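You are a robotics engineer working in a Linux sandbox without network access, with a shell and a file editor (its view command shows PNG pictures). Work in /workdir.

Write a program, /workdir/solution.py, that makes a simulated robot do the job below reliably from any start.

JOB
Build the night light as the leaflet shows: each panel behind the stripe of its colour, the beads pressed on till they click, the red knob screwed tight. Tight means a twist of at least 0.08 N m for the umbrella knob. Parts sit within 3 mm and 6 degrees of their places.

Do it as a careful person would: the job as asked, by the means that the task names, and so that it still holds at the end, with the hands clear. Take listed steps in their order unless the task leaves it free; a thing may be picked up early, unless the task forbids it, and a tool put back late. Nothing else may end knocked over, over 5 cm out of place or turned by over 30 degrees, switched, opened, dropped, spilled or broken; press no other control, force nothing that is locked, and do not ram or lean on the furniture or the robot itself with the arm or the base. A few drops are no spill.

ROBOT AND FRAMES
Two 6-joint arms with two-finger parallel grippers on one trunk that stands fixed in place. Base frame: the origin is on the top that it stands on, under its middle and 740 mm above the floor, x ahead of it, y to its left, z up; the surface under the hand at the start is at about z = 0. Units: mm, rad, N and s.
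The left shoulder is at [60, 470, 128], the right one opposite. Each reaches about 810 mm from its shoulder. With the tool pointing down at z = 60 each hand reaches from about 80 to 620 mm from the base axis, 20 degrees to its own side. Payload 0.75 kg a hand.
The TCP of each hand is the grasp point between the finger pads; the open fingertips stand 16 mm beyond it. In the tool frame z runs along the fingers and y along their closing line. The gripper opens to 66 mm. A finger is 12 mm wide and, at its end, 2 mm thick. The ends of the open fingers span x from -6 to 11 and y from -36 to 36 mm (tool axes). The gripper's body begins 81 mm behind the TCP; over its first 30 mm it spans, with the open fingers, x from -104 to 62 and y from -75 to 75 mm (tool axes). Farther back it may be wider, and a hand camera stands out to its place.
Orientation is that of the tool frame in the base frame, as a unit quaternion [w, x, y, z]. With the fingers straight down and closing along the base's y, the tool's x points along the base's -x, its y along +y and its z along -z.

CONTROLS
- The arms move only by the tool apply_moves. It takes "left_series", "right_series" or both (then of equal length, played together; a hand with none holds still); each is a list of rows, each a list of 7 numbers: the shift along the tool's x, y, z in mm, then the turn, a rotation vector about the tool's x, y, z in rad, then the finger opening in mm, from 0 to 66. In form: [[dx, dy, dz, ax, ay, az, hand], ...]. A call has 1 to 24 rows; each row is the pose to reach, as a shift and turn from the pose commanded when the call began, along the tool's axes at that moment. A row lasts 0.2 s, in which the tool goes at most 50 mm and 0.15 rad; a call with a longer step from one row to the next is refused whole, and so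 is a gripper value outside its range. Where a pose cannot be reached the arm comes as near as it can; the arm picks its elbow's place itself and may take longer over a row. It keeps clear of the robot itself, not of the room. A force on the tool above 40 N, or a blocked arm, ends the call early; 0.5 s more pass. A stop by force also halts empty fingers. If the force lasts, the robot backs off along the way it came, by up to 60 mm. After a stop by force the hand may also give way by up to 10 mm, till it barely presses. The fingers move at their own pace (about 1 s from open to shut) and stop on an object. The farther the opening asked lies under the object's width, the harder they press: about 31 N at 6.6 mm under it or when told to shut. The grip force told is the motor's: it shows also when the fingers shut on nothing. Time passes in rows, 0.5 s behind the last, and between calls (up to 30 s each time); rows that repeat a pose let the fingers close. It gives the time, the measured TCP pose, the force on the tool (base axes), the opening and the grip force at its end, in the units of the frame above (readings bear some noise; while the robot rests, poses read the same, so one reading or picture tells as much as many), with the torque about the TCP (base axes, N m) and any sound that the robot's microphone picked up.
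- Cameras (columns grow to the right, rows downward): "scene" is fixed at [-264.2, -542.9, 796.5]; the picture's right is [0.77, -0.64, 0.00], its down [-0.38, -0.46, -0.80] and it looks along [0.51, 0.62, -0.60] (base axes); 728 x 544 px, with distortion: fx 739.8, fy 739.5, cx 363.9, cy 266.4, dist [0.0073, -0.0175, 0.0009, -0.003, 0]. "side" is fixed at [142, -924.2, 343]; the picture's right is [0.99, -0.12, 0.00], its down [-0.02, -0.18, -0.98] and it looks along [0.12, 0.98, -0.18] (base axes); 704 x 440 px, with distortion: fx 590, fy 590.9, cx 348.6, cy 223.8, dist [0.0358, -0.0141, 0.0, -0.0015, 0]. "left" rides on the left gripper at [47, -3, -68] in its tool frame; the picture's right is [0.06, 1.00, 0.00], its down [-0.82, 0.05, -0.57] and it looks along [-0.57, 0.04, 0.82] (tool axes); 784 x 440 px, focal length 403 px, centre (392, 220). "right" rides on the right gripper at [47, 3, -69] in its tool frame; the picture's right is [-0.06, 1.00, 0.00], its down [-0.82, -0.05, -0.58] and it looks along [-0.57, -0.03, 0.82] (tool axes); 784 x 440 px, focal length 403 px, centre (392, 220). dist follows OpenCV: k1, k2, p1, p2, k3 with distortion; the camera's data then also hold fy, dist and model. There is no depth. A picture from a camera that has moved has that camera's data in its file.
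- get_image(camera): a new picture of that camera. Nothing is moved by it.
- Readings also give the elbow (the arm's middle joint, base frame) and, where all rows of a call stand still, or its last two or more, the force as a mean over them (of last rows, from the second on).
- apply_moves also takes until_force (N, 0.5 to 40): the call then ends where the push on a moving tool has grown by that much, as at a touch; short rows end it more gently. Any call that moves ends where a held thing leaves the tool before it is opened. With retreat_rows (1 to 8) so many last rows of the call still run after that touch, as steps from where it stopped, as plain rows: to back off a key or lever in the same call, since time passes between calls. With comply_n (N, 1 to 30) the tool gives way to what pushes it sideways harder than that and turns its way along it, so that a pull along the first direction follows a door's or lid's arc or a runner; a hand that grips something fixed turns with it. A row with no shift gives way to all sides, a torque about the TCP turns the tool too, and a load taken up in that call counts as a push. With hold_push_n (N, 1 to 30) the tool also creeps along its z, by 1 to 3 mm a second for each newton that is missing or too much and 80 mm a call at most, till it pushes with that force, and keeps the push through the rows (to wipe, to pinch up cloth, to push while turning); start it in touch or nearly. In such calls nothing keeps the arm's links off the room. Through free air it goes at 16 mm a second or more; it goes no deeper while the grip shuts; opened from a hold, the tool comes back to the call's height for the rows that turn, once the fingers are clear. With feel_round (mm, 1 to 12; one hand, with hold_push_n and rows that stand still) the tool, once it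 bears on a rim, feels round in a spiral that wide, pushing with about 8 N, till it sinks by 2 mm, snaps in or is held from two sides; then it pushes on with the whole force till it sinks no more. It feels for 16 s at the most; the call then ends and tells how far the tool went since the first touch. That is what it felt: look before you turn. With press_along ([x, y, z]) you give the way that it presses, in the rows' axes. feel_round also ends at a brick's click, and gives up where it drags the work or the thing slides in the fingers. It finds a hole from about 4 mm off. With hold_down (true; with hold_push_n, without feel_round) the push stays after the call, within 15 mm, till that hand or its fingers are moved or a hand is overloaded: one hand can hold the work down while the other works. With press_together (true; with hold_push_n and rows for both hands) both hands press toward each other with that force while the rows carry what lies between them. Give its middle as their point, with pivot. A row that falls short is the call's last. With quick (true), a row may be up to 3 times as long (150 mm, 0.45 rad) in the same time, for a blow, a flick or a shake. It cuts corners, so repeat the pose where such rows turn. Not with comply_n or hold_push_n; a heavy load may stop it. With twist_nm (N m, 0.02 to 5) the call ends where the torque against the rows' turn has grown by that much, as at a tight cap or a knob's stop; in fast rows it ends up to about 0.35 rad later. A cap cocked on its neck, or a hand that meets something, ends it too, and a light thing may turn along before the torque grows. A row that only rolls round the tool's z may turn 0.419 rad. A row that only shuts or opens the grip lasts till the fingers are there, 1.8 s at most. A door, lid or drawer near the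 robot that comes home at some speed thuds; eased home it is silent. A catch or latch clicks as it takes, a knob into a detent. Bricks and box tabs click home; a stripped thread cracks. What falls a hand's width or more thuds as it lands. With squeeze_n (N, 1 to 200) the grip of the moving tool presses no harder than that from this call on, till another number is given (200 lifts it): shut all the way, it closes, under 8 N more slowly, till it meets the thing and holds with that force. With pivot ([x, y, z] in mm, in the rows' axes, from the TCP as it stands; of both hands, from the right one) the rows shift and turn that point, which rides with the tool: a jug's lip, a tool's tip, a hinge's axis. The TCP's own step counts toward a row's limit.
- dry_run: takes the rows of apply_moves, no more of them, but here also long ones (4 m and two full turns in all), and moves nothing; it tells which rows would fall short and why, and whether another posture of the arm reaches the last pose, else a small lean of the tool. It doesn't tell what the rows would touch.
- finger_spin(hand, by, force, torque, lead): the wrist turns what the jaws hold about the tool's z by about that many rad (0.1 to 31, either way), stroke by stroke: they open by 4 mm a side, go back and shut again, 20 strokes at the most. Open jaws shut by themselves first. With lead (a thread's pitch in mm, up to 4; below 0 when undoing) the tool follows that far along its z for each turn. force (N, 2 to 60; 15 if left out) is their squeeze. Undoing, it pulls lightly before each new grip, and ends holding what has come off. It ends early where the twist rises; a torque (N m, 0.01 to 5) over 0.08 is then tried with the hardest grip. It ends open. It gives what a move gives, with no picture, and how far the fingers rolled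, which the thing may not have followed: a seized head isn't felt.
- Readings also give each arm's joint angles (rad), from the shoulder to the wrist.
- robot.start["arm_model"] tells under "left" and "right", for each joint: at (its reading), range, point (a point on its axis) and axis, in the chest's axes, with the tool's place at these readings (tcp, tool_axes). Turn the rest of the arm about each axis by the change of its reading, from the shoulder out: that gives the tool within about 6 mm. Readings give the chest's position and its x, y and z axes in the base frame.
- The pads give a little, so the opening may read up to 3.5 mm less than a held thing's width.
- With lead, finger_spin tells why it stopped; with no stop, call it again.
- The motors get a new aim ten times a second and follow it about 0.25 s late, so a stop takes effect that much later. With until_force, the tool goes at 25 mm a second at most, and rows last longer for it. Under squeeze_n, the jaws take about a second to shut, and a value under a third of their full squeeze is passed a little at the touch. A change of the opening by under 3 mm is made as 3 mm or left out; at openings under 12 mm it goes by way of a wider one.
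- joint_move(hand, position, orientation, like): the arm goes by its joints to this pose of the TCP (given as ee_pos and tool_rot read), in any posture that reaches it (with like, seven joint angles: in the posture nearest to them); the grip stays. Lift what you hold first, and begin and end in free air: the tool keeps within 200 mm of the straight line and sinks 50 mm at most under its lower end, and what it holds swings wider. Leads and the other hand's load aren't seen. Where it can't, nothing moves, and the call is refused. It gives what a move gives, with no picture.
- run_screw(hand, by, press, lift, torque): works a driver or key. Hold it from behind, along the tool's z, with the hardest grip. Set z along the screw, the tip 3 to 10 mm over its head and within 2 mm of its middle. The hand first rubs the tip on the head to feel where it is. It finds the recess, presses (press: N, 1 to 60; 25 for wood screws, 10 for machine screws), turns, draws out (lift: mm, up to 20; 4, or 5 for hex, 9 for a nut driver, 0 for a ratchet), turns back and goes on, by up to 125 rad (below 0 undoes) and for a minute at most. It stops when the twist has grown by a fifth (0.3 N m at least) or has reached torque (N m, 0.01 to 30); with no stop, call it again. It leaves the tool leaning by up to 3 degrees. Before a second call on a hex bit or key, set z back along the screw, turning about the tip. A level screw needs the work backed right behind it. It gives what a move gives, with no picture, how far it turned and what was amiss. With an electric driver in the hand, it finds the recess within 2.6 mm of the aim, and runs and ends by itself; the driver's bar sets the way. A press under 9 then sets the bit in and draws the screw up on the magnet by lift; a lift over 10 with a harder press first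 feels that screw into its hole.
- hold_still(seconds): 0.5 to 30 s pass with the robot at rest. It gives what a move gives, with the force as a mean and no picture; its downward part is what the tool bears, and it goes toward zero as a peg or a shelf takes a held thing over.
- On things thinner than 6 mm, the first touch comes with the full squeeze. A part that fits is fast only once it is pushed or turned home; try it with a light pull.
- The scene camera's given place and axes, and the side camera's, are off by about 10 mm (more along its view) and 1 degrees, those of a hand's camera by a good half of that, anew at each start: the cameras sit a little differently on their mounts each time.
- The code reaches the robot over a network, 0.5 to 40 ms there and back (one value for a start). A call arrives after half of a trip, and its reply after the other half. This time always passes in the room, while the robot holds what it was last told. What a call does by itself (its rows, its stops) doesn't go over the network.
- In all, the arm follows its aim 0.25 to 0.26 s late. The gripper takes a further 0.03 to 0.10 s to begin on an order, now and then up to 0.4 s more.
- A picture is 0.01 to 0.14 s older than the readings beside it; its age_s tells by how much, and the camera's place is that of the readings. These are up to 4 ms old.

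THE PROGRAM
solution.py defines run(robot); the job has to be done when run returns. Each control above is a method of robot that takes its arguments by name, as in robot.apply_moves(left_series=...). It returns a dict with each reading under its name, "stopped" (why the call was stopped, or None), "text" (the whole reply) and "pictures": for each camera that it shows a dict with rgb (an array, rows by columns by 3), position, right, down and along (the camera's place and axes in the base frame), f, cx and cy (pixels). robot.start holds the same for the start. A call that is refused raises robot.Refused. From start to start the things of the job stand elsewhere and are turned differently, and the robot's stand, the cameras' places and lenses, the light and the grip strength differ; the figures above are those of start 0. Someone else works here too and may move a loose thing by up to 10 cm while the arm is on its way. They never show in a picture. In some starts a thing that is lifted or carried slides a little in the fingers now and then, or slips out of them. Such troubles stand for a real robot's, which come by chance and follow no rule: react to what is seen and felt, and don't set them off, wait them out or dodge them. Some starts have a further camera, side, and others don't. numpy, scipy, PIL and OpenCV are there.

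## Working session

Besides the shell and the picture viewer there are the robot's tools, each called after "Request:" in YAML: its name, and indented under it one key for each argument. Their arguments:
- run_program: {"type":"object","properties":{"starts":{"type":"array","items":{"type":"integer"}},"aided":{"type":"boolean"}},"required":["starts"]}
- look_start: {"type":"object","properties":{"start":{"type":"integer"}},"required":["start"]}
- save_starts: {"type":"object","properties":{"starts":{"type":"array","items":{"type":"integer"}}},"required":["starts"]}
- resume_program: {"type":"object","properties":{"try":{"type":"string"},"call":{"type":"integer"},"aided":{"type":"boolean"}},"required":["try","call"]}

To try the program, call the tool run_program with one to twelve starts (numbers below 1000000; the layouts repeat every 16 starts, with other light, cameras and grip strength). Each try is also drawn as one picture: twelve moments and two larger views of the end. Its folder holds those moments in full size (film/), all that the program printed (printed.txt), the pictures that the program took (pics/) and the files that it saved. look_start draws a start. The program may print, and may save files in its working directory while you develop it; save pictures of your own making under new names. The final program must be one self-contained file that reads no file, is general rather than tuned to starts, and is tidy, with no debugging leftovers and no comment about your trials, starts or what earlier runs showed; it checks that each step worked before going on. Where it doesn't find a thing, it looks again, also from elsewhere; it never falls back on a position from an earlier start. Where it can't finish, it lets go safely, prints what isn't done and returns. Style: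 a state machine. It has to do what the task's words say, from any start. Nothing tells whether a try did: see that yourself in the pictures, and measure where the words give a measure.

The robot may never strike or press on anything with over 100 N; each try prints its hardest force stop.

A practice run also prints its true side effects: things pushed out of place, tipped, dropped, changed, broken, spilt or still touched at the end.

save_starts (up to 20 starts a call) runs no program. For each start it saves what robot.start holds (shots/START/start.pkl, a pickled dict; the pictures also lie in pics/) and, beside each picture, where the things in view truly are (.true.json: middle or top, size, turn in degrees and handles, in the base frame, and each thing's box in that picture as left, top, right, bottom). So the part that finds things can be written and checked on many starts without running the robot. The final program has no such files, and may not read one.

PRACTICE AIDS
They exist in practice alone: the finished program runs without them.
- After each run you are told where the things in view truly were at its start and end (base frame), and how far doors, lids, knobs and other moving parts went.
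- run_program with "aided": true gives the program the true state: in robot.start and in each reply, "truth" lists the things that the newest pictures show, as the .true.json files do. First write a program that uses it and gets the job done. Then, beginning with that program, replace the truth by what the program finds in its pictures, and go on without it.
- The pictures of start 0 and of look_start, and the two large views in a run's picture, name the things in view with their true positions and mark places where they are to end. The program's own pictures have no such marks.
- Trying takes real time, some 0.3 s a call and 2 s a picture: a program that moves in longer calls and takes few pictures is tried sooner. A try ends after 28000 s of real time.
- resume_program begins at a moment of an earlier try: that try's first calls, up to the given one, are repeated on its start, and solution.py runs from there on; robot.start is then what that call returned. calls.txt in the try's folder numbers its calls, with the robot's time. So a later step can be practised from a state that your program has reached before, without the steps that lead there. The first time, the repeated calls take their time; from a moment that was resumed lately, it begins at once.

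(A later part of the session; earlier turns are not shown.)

Request:
run_program:
  starts: [167,168,169,170,7123,28004,95013,211206,366407,505058,731313,980015]

```text
start 167: the program ran to its end; ended at 714 s after 576 calls; force stops 0; side effects: none; picture: runs/050_start167/film.png
truly, at the start (base frame, mm): battery light middle [125.0, 131.0, 21.0], turned -89.0 degrees; corner post middle [222.0, 315.0, 64.0], turned -90.0 degrees; corner post middle [274.0, 315.0, 64.0], turned -90.0 degrees; corner post middle [326.0, 315.0, 64.0], turned -90.0 degrees; corner post middle [378.0, 315.0, 64.0], turned -90.0 degrees; side panel middle [321.0, 410.0, 48.0], turned -90.0 degrees; side panel middle [237.0, 410.0, 48.0], turned -90.0 degrees; side panel middle [363.0, 410.0, 48.0], turned -90.0 degrees; side panel middle [279.0, 410.0, 48.0], turned -90.0 degrees; roof plate middle [446.0, -35.0, 15.0], turned -154.0 degrees; cap bead middle [188.0, 392.0, 9.0], turned 152.0 degrees; cap bead middle [149.0, 198.0, 9.0], turned -128.0 degrees; cap bead middle [159.0, 254.0, 9.0], turned -93.0 degrees; cap bead middle [268.0, 15.0, 9.0], turned -110.0 degrees; umbrella knob middle [130.0, 54.0, 18.0], turned -81.0 degrees; paint case middle [310.0, -445.0, 26.0], turned -90.0 degrees
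truly, at the end (base frame, mm): battery light middle [300.0, 185.0, 26.0], turned -59.0 degrees; corner post middle [343.0, 226.0, 66.0], turned -90.0 degrees; corner post middle [259.0, 228.0, 66.0], turned -90.0 degrees; corner post middle [258.0, 143.0, 66.0], turned -90.0 degrees; corner post middle [342.0, 143.0, 66.0], turned -91.0 degrees; side panel middle [342.0, 185.0, 63.0], turned 90.0 degrees; side panel middle [301.0, 227.0, 63.0], turned 0.0 degrees; side panel middle [300.0, 143.0, 63.0], turned 0.0 degrees; side panel middle [258.0, 186.0, 63.0], turned -90.0 degrees; roof plate middle [300.0, 185.0, 123.0], turned 180.0 degrees; cap bead middle [259.0, 228.0, 123.0], turned 136.0 degrees; cap bead middle [258.0, 143.0, 123.0], turned -113.0 degrees; cap bead middle [342.0, 143.0, 123.0], turned -79.0 degrees; cap bead middle [343.0, 226.0, 123.0], turned -80.0 degrees; umbrella knob middle [300.0, 185.0, 147.0], turned -61.0 degrees; paint case middle [310.0, -445.0, 26.0], turned -90.0 degrees
The night light is built.

start 168: the program ran to its end; ended at 691 s after 584 calls; force stops 0; side effects: none; picture: runs/050_start168/film.png
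truly, at the start (base frame, mm): battery light middle [153.0, 63.0, 21.0], turned -114.0 degrees; corner post middle [222.0, 315.0, 64.0], turned -90.0 degrees; corner post middle [274.0, 315.0, 64.0], turned -90.0 degrees; corner post middle [326.0, 315.0, 64.0], turned -90.0 degrees; corner post middle [378.0, 315.0, 64.0], turned -90.0 degrees; side panel middle [321.0, 410.0, 48.0], turned -90.0 degrees; side panel middle [237.0, 410.0, 48.0], turned -90.0 degrees; side panel middle [363.0, 410.0, 48.0], turned -90.0 degrees; side panel middle [279.0, 410.0, 48.0], turned -90.0 degrees; roof plate middle [470.0, -54.0, 15.0], turned -176.0 degrees; cap bead middle [86.0, 279.0, 9.0], turned 115.0 degrees; cap bead middle [162.0, 242.0, 9.0], turned -73.0 degrees; cap bead middle [162.0, 176.0, 9.0], turned -123.0 degrees; cap bead middle [263.0, 10.0, 9.0], turned 86.0 degrees; umbrella knob middle [217.0, -48.0, 18.0], turned -70.0 degrees; paint case middle [310.0, -445.0, 26.0], turned -90.0 degrees
truly, at the end (base frame, mm): battery light middle [300.0, 184.0, 26.0], turned -84.0 degrees; corner post middle [343.0, 226.0, 66.0], turned -91.0 degrees; corner post middle [259.0, 228.0, 66.0], turned -90.0 degrees; corner post middle [257.0, 144.0, 66.0], turned -91.0 degrees; corner post middle [342.0, 143.0, 66.0], turned -91.0 degrees; side panel middle [342.0, 185.0, 63.0], turned 90.0 degrees; side panel middle [302.0, 227.0, 63.0], turned -1.0 degrees; side panel middle [300.0, 143.0, 63.0], turned -1.0 degrees; side panel middle [258.0, 185.0, 63.0], turned -90.0 degrees; roof plate middle [300.0, 185.0, 123.0], turned 180.0 degrees; cap bead middle [259.0, 228.0, 123.0], turned 141.0 degrees; cap bead middle [342.0, 142.0, 123.0], turned 16.0 degrees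; cap bead middle [258.0, 144.0, 123.0], turned -48.0 degrees; cap bead middle [343.0, 226.0, 123.0], turned 114.0 degrees; umbrella knob middle [300.0, 185.0, 147.0], turned -45.0 degrees; paint case middle [310.0, -445.0, 26.0], turned -90.0 degrees
bead, insert: the part has shifted in the fingers
The night light is built.

start 169: the program ran to its end; ended at 743 s after 608 calls; force stops 0; side effects: none; picture: runs/050_start169/film.png
truly, at the start (base frame, mm): battery light middle [232.0, 54.0, 21.0], turned -83.0 degrees; corner post middle [222.0, 315.0, 64.0], turned -90.0 degrees; corner post middle [274.0, 315.0, 64.0], turned -90.0 degrees; corner post middle [326.0, 315.0, 64.0], turned -90.0 degrees; corner post middle [378.0, 315.0, 64.0], turned -90.0 degrees; side panel middle [321.0, 410.0, 48.0], turned -90.0 degrees; side panel middle [237.0, 410.0, 48.0], turned -90.0 degrees; side panel middle [363.0, 410.0, 48.0], turned -90.0 degrees; side panel middle [279.0, 410.0, 48.0], turned -90.0 degrees; roof plate middle [376.0, -70.0, 15.0], turned 37.0 degrees; cap bead middle [110.0, 193.0, 9.0], turned 155.0 degrees; cap bead middle [167.0, 225.0, 9.0], turned -86.0 degrees; cap bead middle [198.0, 262.0, 9.0], turned -104.0 degrees; cap bead middle [185.0, 110.0, 9.0], turned -64.0 degrees; umbrella knob middle [141.0, 42.0, 18.0], turned -126.0 degrees; paint case middle [310.0, -445.0, 26.0], turned -90.0 degrees
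truly, at the end (base frame, mm): battery light middle [300.0, 184.0, 26.0], turned -54.0 degrees; corner post middle [343.0, 226.0, 66.0], turned -91.0 degrees; corner post middle [259.0, 228.0, 66.0], turned -91.0 degrees; corner post middle [257.0, 144.0, 66.0], turned -90.0 degrees; corner post middle [341.0, 142.0, 66.0], turned -90.0 degrees; side panel middle [342.0, 185.0, 63.0], turned 90.0 degrees; side panel middle [301.0, 227.0, 63.0], turned -1.0 degrees; side panel middle [299.0, 143.0, 63.0], turned -1.0 degrees; side panel middle [258.0, 186.0, 63.0], turned -91.0 degrees; roof plate middle [300.0, 185.0, 123.0], turned 90.0 degrees; cap bead middle [343.0, 226.0, 123.0], turned -177.0 degrees; cap bead middle [259.0, 228.0, 123.0], turned -11.0 degrees; cap bead middle [341.0, 142.0, 123.0], turned -71.0 degrees; cap bead middle [257.0, 144.0, 123.0], turned -20.0 degrees; umbrella knob middle [300.0, 185.0, 147.0], turned -166.0 degrees; paint case middle [310.0, -445.0, 26.0], turned -90.0 degrees
The night light is built.

start 170: the program ran to its end; ended at 726 s after 620 calls; force stops 0; side effects: none; picture: runs/050_start170/film.png
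truly, at the start (base frame, mm): battery light middle [124.0, 168.0, 21.0], turned -108.0 degrees; corner post middle [222.0, 315.0, 64.0], turned -90.0 degrees; corner post middle [274.0, 315.0, 64.0], turned -90.0 degrees; corner post middle [326.0, 315.0, 64.0], turned -90.0 degrees; corner post middle [378.0, 315.0, 64.0], turned -90.0 degrees; side panel middle [321.0, 410.0, 48.0], turned -90.0 degrees; side panel middle [237.0, 410.0, 48.0], turned -90.0 degrees; side panel middle [363.0, 410.0, 48.0], turned -90.0 degrees; side panel middle [279.0, 410.0, 48.0], turned -90.0 degrees; roof plate middle [360.0, -44.0, 15.0], turned -160.0 degrees; cap bead middle [115.0, 260.0, 9.0], turned -126.0 degrees; cap bead middle [173.0, 252.0, 9.0], turned -101.0 degrees; cap bead middle [137.0, 222.0, 9.0], turned 76.0 degrees; cap bead middle [170.0, 90.0, 9.0], turned -79.0 degrees; umbrella knob middle [211.0, -13.0, 18.0], turned -95.0 degrees; paint case middle [310.0, -445.0, 26.0], turned -90.0 degrees
truly, at the end (base frame, mm): battery light middle [300.0, 186.0, 26.0], turned -80.0 degrees; corner post middle [343.0, 226.0, 66.0], turned -91.0 degrees; corner post middle [259.0, 228.0, 66.0], turned -91.0 degrees; corner post middle [257.0, 144.0, 66.0], turned -90.0 degrees; corner post middle [342.0, 142.0, 66.0], turned -91.0 degrees; side panel middle [342.0, 185.0, 63.0], turned -91.0 degrees; side panel middle [301.0, 227.0, 63.0], turned -1.0 degrees; side panel middle [300.0, 143.0, 63.0], turned -1.0 degrees; side panel middle [258.0, 186.0, 63.0], turned -91.0 degrees; roof plate middle [300.0, 186.0, 123.0], turned 179.0 degrees; cap bead middle [343.0, 226.0, 123.0], turned -97.0 degrees; cap bead middle [342.0, 142.0, 123.0], turned -11.0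 degrees; cap bead middle [259.0, 228.0, 123.0], turned 106.0 degrees; cap bead middle [257.0, 144.0, 123.0], turned -50.0 degrees; umbrella knob middle [300.0, 186.0, 147.0], turned -60.0 degrees; paint case middle [310.0, -445.0, 26.0], turned -90.0 degrees
The night light is built.

start 7123: the program ran to its end; ended at 700 s after 580 calls; force stops 0; side effects: none; picture: runs/050_start7123/film.png
truly, at the start (base frame, mm): battery light middle [137.0, 156.0, 21.0], turned -86.0 degrees; corner post middle [222.0, 315.0, 64.0], turned -90.0 degrees; corner post middle [274.0, 315.0, 64.0], turned -90.0 degrees; corner post middle [326.0, 315.0, 64.0], turned -90.0 degrees; corner post middle [378.0, 315.0, 64.0], turned -90.0 degrees; side panel middle [321.0, 410.0, 48.0], turned -90.0 degrees; side panel middle [237.0, 410.0, 48.0], turned -90.0 degrees; side panel middle [363.0, 410.0, 48.0], turned -90.0 degrees; side panel middle [279.0, 410.0, 48.0], turned -90.0 degrees; roof plate middle [360.0, -39.0, 15.0], turned -38.0 degrees; cap bead middle [138.0, 293.0, 9.0], turned 159.0 degrees; cap bead middle [176.0, 253.0, 9.0], turned -82.0 degrees; cap bead middle [183.0, 148.0, 9.0], turned -63.0 degrees; cap bead middle [184.0, 105.0, 9.0], turned -95.0 degrees; umbrella knob middle [223.0, 37.0, 18.0], turned -109.0 degrees; paint case middle [310.0, -445.0, 26.0], turned -90.0 degrees
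truly, at the end (base frame, mm): corner post middle [343.0, 226.0, 66.0], turned -90.0 degrees; corner post middle [259.0, 227.0, 66.0], turned -90.0 degrees; corner post middle [258.0, 143.0, 66.0], turned -90.0 degrees; corner post middle [341.0, 142.0, 66.0], turned -90.0 degrees; side panel middle [301.0, 227.0, 63.0], turned -1.0 degrees; side panel middle [300.0, 143.0, 63.0], turned 0.0 degrees; side panel middle [258.0, 186.0, 63.0], turned -90.0 degrees; roof plate middle [300.0, 185.0, 123.0], turned 0.0 degrees; cap bead middle [343.0, 226.0, 123.0], turned -171.0 degrees; cap bead middle [259.0, 227.0, 123.0], turned 9.0 degrees; cap bead middle [341.0, 142.0, 123.0], turned -4.0 degrees; cap bead middle [258.0, 143.0, 123.0], turned -82.0 degrees; umbrella knob middle [300.0, 185.0, 147.0], turned -91.0 degrees; paint case middle [310.0, -445.0, 26.0], turned -90.0 degrees; leaflet middle [551.0, 292.0, 133.0], turned -97.0 degrees; leaflet middle [619.0, -465.0, 133.0], turned -90.0 degrees
The night light is built.

start 28004: the program ran to its end; ended at 723 s after 592 calls; force stops 0; side effects: none; picture: runs/050_start28004/film.png
truly, at the start (base frame, mm): battery light middle [107.0, 82.0, 21.0], turned -42.0 degrees; corner post middle [222.0, 315.0, 64.0], turned -90.0 degrees; corner post middle [274.0, 315.0, 64.0], turned -90.0 degrees; corner post middle [326.0, 315.0, 64.0], turned -90.0 degrees; corner post middle [378.0, 315.0, 64.0], turned -90.0 degrees; side panel middle [321.0, 410.0, 48.0], turned -90.0 degrees; side panel middle [237.0, 410.0, 48.0], turned -90.0 degrees; side panel middle [363.0, 410.0, 48.0], turned -90.0 degrees; side panel middle [279.0, 410.0, 48.0], turned -90.0 degrees; roof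 plate middle [355.0, -53.0, 15.0], turned -103.0 degrees; cap bead middle [162.0, 251.0, 9.0], turned -113.0 degrees; cap bead middle [152.0, 144.0, 9.0], turned 88.0 degrees; cap bead middle [293.0, 78.0, 9.0], turned -87.0 degrees; cap bead middle [177.0, 61.0, 9.0], turned -84.0 degrees; umbrella knob middle [208.0, 6.0, 18.0], turned -100.0 degrees; paint case middle [310.0, -445.0, 26.0], turned -90.0 degrees
truly, at the end (base frame, mm): corner post middle [343.0, 226.0, 66.0], turned -90.0 degrees; corner post middle [259.0, 228.0, 66.0], turned -91.0 degrees; corner post middle [257.0, 144.0, 66.0], turned -90.0 degrees; corner post middle [341.0, 142.0, 66.0], turned -91.0 degrees; side panel middle [301.0, 227.0, 63.0], turned -1.0 degrees; side panel middle [299.0, 143.0, 63.0], turned -1.0 degrees; side panel middle [258.0, 186.0, 63.0], turned -91.0 degrees; roof plate middle [300.0, 186.0, 123.0], turned -91.0 degrees; cap bead middle [257.0, 144.0, 123.0], turned -39.0 degrees; cap bead middle [343.0, 226.0, 123.0], turned 117.0 degrees; cap bead middle [341.0, 142.0, 123.0], turned -87.0 degrees; cap bead middle [259.0, 228.0, 123.0], turned -71.0 degrees; umbrella knob middle [300.0, 186.0, 147.0], turned -76.0 degrees; paint case middle [310.0, -445.0, 26.0], turned -90.0 degrees; leaflet middle [619.0, -465.0, 133.0], turned -90.0 degrees; night light base middle [300.0, 185.0, 9.0], turned -91.0 degrees
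The night light is built.

start 95013: the program ran to its end; ended at 715 s after 606 calls; force stops 0; side effects: none; picture: runs/050_start95013/film.png
truly, at the start (base frame, mm): battery light middle [142.0, 75.0, 21.0], turned -85.0 degrees; corner post middle [222.0, 315.0, 64.0], turned -90.0 degrees; corner post middle [274.0, 315.0, 64.0], turned -90.0 degrees; corner post middle [326.0, 315.0, 64.0], turned -90.0 degrees; corner post middle [378.0, 315.0, 64.0], turned -90.0 degrees; side panel middle [321.0, 410.0, 48.0], turned -90.0 degrees; side panel middle [237.0, 410.0, 48.0], turned -90.0 degrees; side panel middle [363.0, 410.0, 48.0], turned -90.0 degrees; side panel middle [279.0, 410.0, 48.0], turned -90.0 degrees; roof plate middle [476.0, -53.0, 15.0], turned -103.0 degrees; cap bead middle [138.0, 249.0, 9.0], turned -83.0 degrees; cap bead middle [177.0, 236.0, 9.0], turned -61.0 degrees; cap bead middle [148.0, 165.0, 9.0], turned 156.0 degrees; cap bead middle [268.0, 71.0, 9.0], turned -82.0 degrees; umbrella knob middle [225.0, -12.0, 18.0], turned 126.0 degrees; long divider middle [300.0, -188.0, 14.0], turned 0.0 degrees
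truly, at the end (base frame, mm): battery light middle [300.0, 185.0, 26.0], turned -53.0 degrees; corner post middle [343.0, 226.0, 66.0], turned -92.0 degrees; corner post middle [259.0, 228.0, 66.0], turned -90.0 degrees; corner post middle [258.0, 144.0, 66.0], turned -90.0 degrees; corner post middle [342.0, 143.0, 66.0], turned -91.0 degrees; side panel middle [342.0, 185.0, 63.0], turned -90.0 degrees; side panel middle [301.0, 227.0, 63.0], turned 180.0 degrees; side panel middle [300.0, 143.0, 63.0], turned 0.0 degrees; side panel middle [258.0, 186.0, 63.0], turned -90.0 degrees; roof plate middle [301.0, 185.0, 123.0], turned -91.0 degrees; cap bead middle [259.0, 228.0, 123.0], turned -52.0 degrees; cap bead middle [257.0, 143.0, 123.0], turned 14.0 degrees; cap bead middle [343.0, 227.0, 123.0], turned -176.0 degrees; cap bead middle [342.0, 143.0, 123.0], turned -67.0 degrees; umbrella knob middle [301.0, 185.0, 147.0], turned 149.0 degrees; paint case middle [310.0, -445.0, 26.0], turned -90.0 degrees
The night light is built.

start 211206: the program ran to its end; ended at 698 s after 588 calls; force stops 0; side effects: none; picture: runs/050_start211206/film.png
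truly, at the start (base frame, mm): battery light middle [135.0, 112.0, 21.0], turned -79.0 degrees; corner post middle [222.0, 315.0, 64.0], turned -90.0 degrees; corner post middle [274.0, 315.0, 64.0], turned -90.0 degrees; corner post middle [326.0, 315.0, 64.0], turned -90.0 degrees; corner post middle [378.0, 315.0, 64.0], turned -90.0 degrees; side panel middle [321.0, 410.0, 48.0], turned -90.0 degrees; side panel middle [237.0, 410.0, 48.0], turned -90.0 degrees; side panel middle [363.0, 410.0, 48.0], turned -90.0 degrees; side panel middle [279.0, 410.0, 48.0], turned -90.0 degrees; roof plate middle [313.0, -85.0, 15.0], turned -80.0 degrees; cap bead middle [139.0, 195.0, 9.0], turned 108.0 degrees; cap bead middle [157.0, 231.0, 9.0], turned 12.0 degrees; cap bead middle [294.0, 48.0, 9.0], turned -105.0 degrees; cap bead middle [205.0, 39.0, 9.0], turned -70.0 degrees; umbrella knob middle [144.0, 32.0, 18.0], turned 157.0 degrees; paint case middle [310.0, -445.0, 26.0], turned -90.0 degrees
truly, at the end (base frame, mm): battery light middle [300.0, 184.0, 26.0], turned -49.0 degrees; corner post middle [343.0, 227.0, 66.0], turned -91.0 degrees; corner post middle [259.0, 228.0, 66.0], turned -89.0 degrees; corner post middle [258.0, 144.0, 66.0], turned -90.0 degrees; corner post middle [342.0, 143.0, 66.0], turned -90.0 degrees; side panel middle [342.0, 185.0, 63.0], turned 90.0 degrees; side panel middle [301.0, 227.0, 63.0], turned 180.0 degrees; side panel middle [300.0, 143.0, 63.0], turned 180.0 degrees; side panel middle [258.0, 186.0, 63.0], turned -90.0 degrees; roof plate middle [300.0, 185.0, 123.0], turned -90.0 degrees; cap bead middle [343.0, 227.0, 123.0], turned 136.0 degrees; cap bead middle [342.0, 143.0, 123.0], turned 86.0 degrees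; cap bead middle [258.0, 144.0, 123.0], turned -104.0 degrees; cap bead middle [259.0, 228.0, 123.0], turned -55.0 degrees; umbrella knob middle [300.0, 185.0, 147.0], turned -166.0 degrees; paint case middle [310.0, -445.0, 26.0], turned -90.0 degrees
The night light is built.

start 366407: the program ran to its end; ended at 683 s after 583 calls; force stops 0; side effects: none; picture: runs/050_start366407/film.png
truly, at the start (base frame, mm): battery light middle [125.0, 131.0, 21.0], turned -89.0 degrees; corner post middle [222.0, 315.0, 64.0], turned -90.0 degrees; corner post middle [274.0, 315.0, 64.0], turned -90.0 degrees; corner post middle [326.0, 315.0, 64.0], turned -90.0 degrees; corner post middle [378.0, 315.0, 64.0], turned -90.0 degrees; side panel middle [321.0, 410.0, 48.0], turned -90.0 degrees; side panel middle [237.0, 410.0, 48.0], turned -90.0 degrees; side panel middle [363.0, 410.0, 48.0], turned -90.0 degrees; side panel middle [279.0, 410.0, 48.0], turned -90.0 degrees; roof plate middle [446.0, -35.0, 15.0], turned -154.0 degrees; cap bead middle [188.0, 392.0, 9.0], turned 152.0 degrees; cap bead middle [149.0, 198.0, 9.0], turned -128.0 degrees; cap bead middle [159.0, 254.0, 9.0], turned -93.0 degrees; cap bead middle [268.0, 15.0, 9.0], turned -110.0 degrees; umbrella knob middle [130.0, 54.0, 18.0], turned -81.0 degrees; paint case middle [310.0, -445.0, 26.0], turned -90.0 degrees
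truly, at the end (base frame, mm): battery light middle [300.0, 185.0, 26.0], turned -59.0 degrees; corner post middle [343.0, 226.0, 66.0], turned -91.0 degrees; corner post middle [259.0, 228.0, 66.0], turned -91.0 degrees; corner post middle [257.0, 144.0, 66.0], turned -90.0 degrees; corner post middle [342.0, 143.0, 66.0], turned -90.0 degrees; side panel middle [342.0, 185.0, 63.0], turned 90.0 degrees; side panel middle [301.0, 227.0, 63.0], turned -1.0 degrees; side panel middle [300.0, 143.0, 63.0], turned 0.0 degrees; side panel middle [258.0, 186.0, 63.0], turned -90.0 degrees; roof plate middle [300.0, 185.0, 123.0], turned 180.0 degrees; cap bead middle [259.0, 228.0, 123.0], turned 136.0 degrees; cap bead middle [258.0, 144.0, 123.0], turned -113.0 degrees; cap bead middle [342.0, 143.0, 123.0], turned -12.0 degrees; cap bead middle [343.0, 226.0, 123.0], turned -82.0 degrees; umbrella knob middle [300.0, 185.0, 147.0], turned -61.0 degrees; paint case middle [310.0, -445.0, 26.0], turned -90.0 degrees
The night light is built.

start 505058: the program ran to its end; ended at 683 s after 570 calls; force stops 0; side effects: none; picture: runs/050_start505058/film.png
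truly, at the start (base frame, mm): battery light middle [209.0, 111.0, 21.0], turned 148.0 degrees; corner post middle [222.0, 365.0, 64.0], turned -90.0 degrees; corner post middle [274.0, 365.0, 64.0], turned -90.0 degrees; corner post middle [326.0, 365.0, 64.0], turned -90.0 degrees; corner post middle [378.0, 365.0, 64.0], turned -90.0 degrees; side panel middle [321.0, 460.0, 48.0], turned -90.0 degrees; side panel middle [237.0, 460.0, 48.0], turned -90.0 degrees; side panel middle [363.0, 460.0, 48.0], turned -90.0 degrees; side panel middle [279.0, 460.0, 48.0], turned -90.0 degrees; roof plate middle [350.0, 13.0, 15.0], turned 24.0 degrees; cap bead middle [127.0, 343.0, 9.0], turned 121.0 degrees; cap bead middle [196.0, 266.0, 9.0], turned -102.0 degrees; cap bead middle [145.0, 197.0, 9.0], turned -96.0 degrees; cap bead middle [140.0, 259.0, 9.0], turned 72.0 degrees; umbrella knob middle [136.0, 40.0, 18.0], turned -103.0 degrees; paint case middle [310.0, -395.0, 26.0], turned -90.0 degrees
truly, at the end (base frame, mm): battery light middle [300.0, 234.0, 26.0], turned 178.0 degrees; corner post middle [343.0, 276.0, 66.0], turned -91.0 degrees; corner post middle [259.0, 278.0, 66.0], turned -90.0 degrees; corner post middle [257.0, 194.0, 66.0], turned 180.0 degrees; corner post middle [342.0, 193.0, 66.0], turned -90.0 degrees; side panel middle [342.0, 235.0, 63.0], turned 90.0 degrees; side panel middle [301.0, 277.0, 63.0], turned 0.0 degrees; side panel middle [300.0, 193.0, 63.0], turned 180.0 degrees; side panel middle [258.0, 236.0, 63.0], turned -91.0 degrees; roof plate middle [300.0, 235.0, 123.0], turned 0.0 degrees; cap bead middle [257.0, 194.0, 123.0], turned 137.0 degrees; cap bead middle [342.0, 193.0, 123.0], turned -83.0 degrees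; cap bead middle [343.0, 276.0, 123.0], turned -52.0 degrees; cap bead middle [259.0, 278.0, 123.0], turned 102.0 degrees; umbrella knob middle [300.0, 235.0, 147.0], turned -61.0 degrees; paint case middle [310.0, -395.0, 26.0], turned -90.0 degrees
The night light is built.

start 731313: the program ran to its end; ended at 680 s after 569 calls; force stops 0; side effects: none; picture: runs/050_start731313/film.png
truly, at the start (base frame, mm): battery light middle [105.0, 133.0, 21.0], turned 27.0 degrees; corner post middle [222.0, 315.0, 64.0], turned -90.0 degrees; corner post middle [274.0, 315.0, 64.0], turned -90.0 degrees; corner post middle [326.0, 315.0, 64.0], turned -90.0 degrees; corner post middle [378.0, 315.0, 64.0], turned -90.0 degrees; side panel middle [321.0, 410.0, 48.0], turned -90.0 degrees; side panel middle [237.0, 410.0, 48.0], turned -90.0 degrees; side panel middle [363.0, 410.0, 48.0], turned -90.0 degrees; side panel middle [279.0, 410.0, 48.0], turned -90.0 degrees; roof plate middle [386.0, -17.0, 15.0], turned 90.0 degrees; cap bead middle [155.0, 296.0, 9.0], turned -121.0 degrees; cap bead middle [178.0, 250.0, 9.0], turned 36.0 degrees; cap bead middle [182.0, 87.0, 9.0], turned -100.0 degrees; cap bead middle [165.0, 202.0, 9.0], turned 27.0 degrees; umbrella knob middle [161.0, -38.0, 18.0], turned -102.0 degrees; paint case middle [310.0, -445.0, 26.0], turned -90.0 degrees
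truly, at the end (base frame, mm): corner post middle [343.0, 226.0, 66.0], turned -91.0 degrees; corner post middle [259.0, 228.0, 66.0], turned -90.0 degrees; corner post middle [257.0, 143.0, 66.0], turned -91.0 degrees; corner post middle [342.0, 142.0, 66.0], turned -90.0 degrees; side panel middle [301.0, 227.0, 63.0], turned -1.0 degrees; side panel middle [300.0, 143.0, 63.0], turned 0.0 degrees; side panel middle [258.0, 186.0, 63.0], turned -90.0 degrees; roof plate middle [300.0, 185.0, 123.0], turned 90.0 degrees; cap bead middle [343.0, 226.0, 123.0], turned -92.0 degrees; cap bead middle [342.0, 142.0, 123.0], turned 142.0 degrees; cap bead middle [257.0, 143.0, 123.0], turned -86.0 degrees; cap bead middle [259.0, 228.0, 123.0], turned 120.0 degrees; umbrella knob middle [300.0, 185.0, 147.0], turned -60.0 degrees; paint case middle [310.0, -445.0, 26.0], turned -90.0 degrees; leaflet middle [619.0, -465.0, 133.0], turned -90.0 degrees; night light base middle [300.0, 185.0, 9.0], turned -91.0 degrees
The night light is built.

start 980015: the program ran to its end; ended at 749 s after 624 calls; force stops 0; side effects: none; picture: runs/050_start980015/film.png
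truly, at the start (base frame, mm): battery light middle [131.0, 175.0, 21.0], turned -53.0 degrees; corner post middle [222.0, 315.0, 64.0], turned -90.0 degrees; corner post middle [274.0, 315.0, 64.0], turned -90.0 degrees; corner post middle [326.0, 315.0, 64.0], turned -90.0 degrees; corner post middle [378.0, 315.0, 64.0], turned -90.0 degrees; side panel middle [321.0, 410.0, 48.0], turned -90.0 degrees; side panel middle [237.0, 410.0, 48.0], turned -90.0 degrees; side panel middle [363.0, 410.0, 48.0], turned -90.0 degrees; side panel middle [279.0, 410.0, 48.0], turned -90.0 degrees; roof plate middle [365.0, -27.0, 15.0], turned 67.0 degrees; cap bead middle [158.0, 304.0, 9.0], turned -77.0 degrees; cap bead middle [186.0, 249.0, 9.0], turned -109.0 degrees; cap bead middle [202.0, 165.0, 9.0], turned -96.0 degrees; cap bead middle [263.0, 81.0, 9.0], turned 7.0 degrees; umbrella knob middle [193.0, 65.0, 18.0], turned 151.0 degrees; paint case middle [310.0, -445.0, 26.0], turned -90.0 degrees
truly, at the end (base frame, mm): battery light middle [300.0, 186.0, 26.0], turned -26.0 degrees; corner post middle [343.0, 226.0, 66.0], turned -92.0 degrees; corner post middle [259.0, 228.0, 66.0], turned -89.0 degrees; corner post middle [258.0, 143.0, 66.0], turned -91.0 degrees; corner post middle [342.0, 142.0, 66.0], turned -91.0 degrees; side panel middle [342.0, 185.0, 63.0], turned 89.0 degrees; side panel middle [301.0, 227.0, 63.0], turned 0.0 degrees; side panel middle [300.0, 143.0, 63.0], turned 0.0 degrees; side panel middle [258.0, 186.0, 63.0], turned -90.0 degrees; roof plate middle [301.0, 185.0, 123.0], turned 89.0 degrees; cap bead middle [343.0, 226.0, 123.0], turned -49.0 degrees; cap bead middle [259.0, 228.0, 123.0], turned -32.0 degrees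; cap bead middle [342.0, 142.0, 123.0], turned -96.0 degrees; cap bead middle [257.0, 143.0, 123.0], turned 21.0 degrees; umbrella knob middle [301.0, 185.0, 147.0], turned 179.0 degrees; paint case middle [310.0, -445.0, 26.0], turned -90.0 degrees
The night light is built.
```

```bash
cd /workdir; cat > /tmp/chk.py <<'E'
import glob,json,cv2,numpy as np
rows=[]
for r in ('7123','28004','731313'):
    F=[f for f in sorted(glob.glob(f'/workdir/runs/050_start{r}/pics/*_left.json'),key=lambda x:int(x.split('/')[-1].split('_')[0]))]
    n=len(F); ims=[]
    for k in (int(n*.50),int(n*.54),int(n*.58),n-1):
        im=cv2.imread(F[k][:-4]+'png'); im=(255*(im/255.)**.7).astype('u1'); im=cv2.resize(im,(470,264)); cv2.putText(im,f'{r} #{k}',(4,16),0,.5,(0,255,255),1); ims.append(im)
    rows.append(np.hstack(ims))
cv2.imwrite('/workdir/v/a.png',np.vstack(rows))
E
python3 /tmp/chk.py
```

```text
(no output)
```

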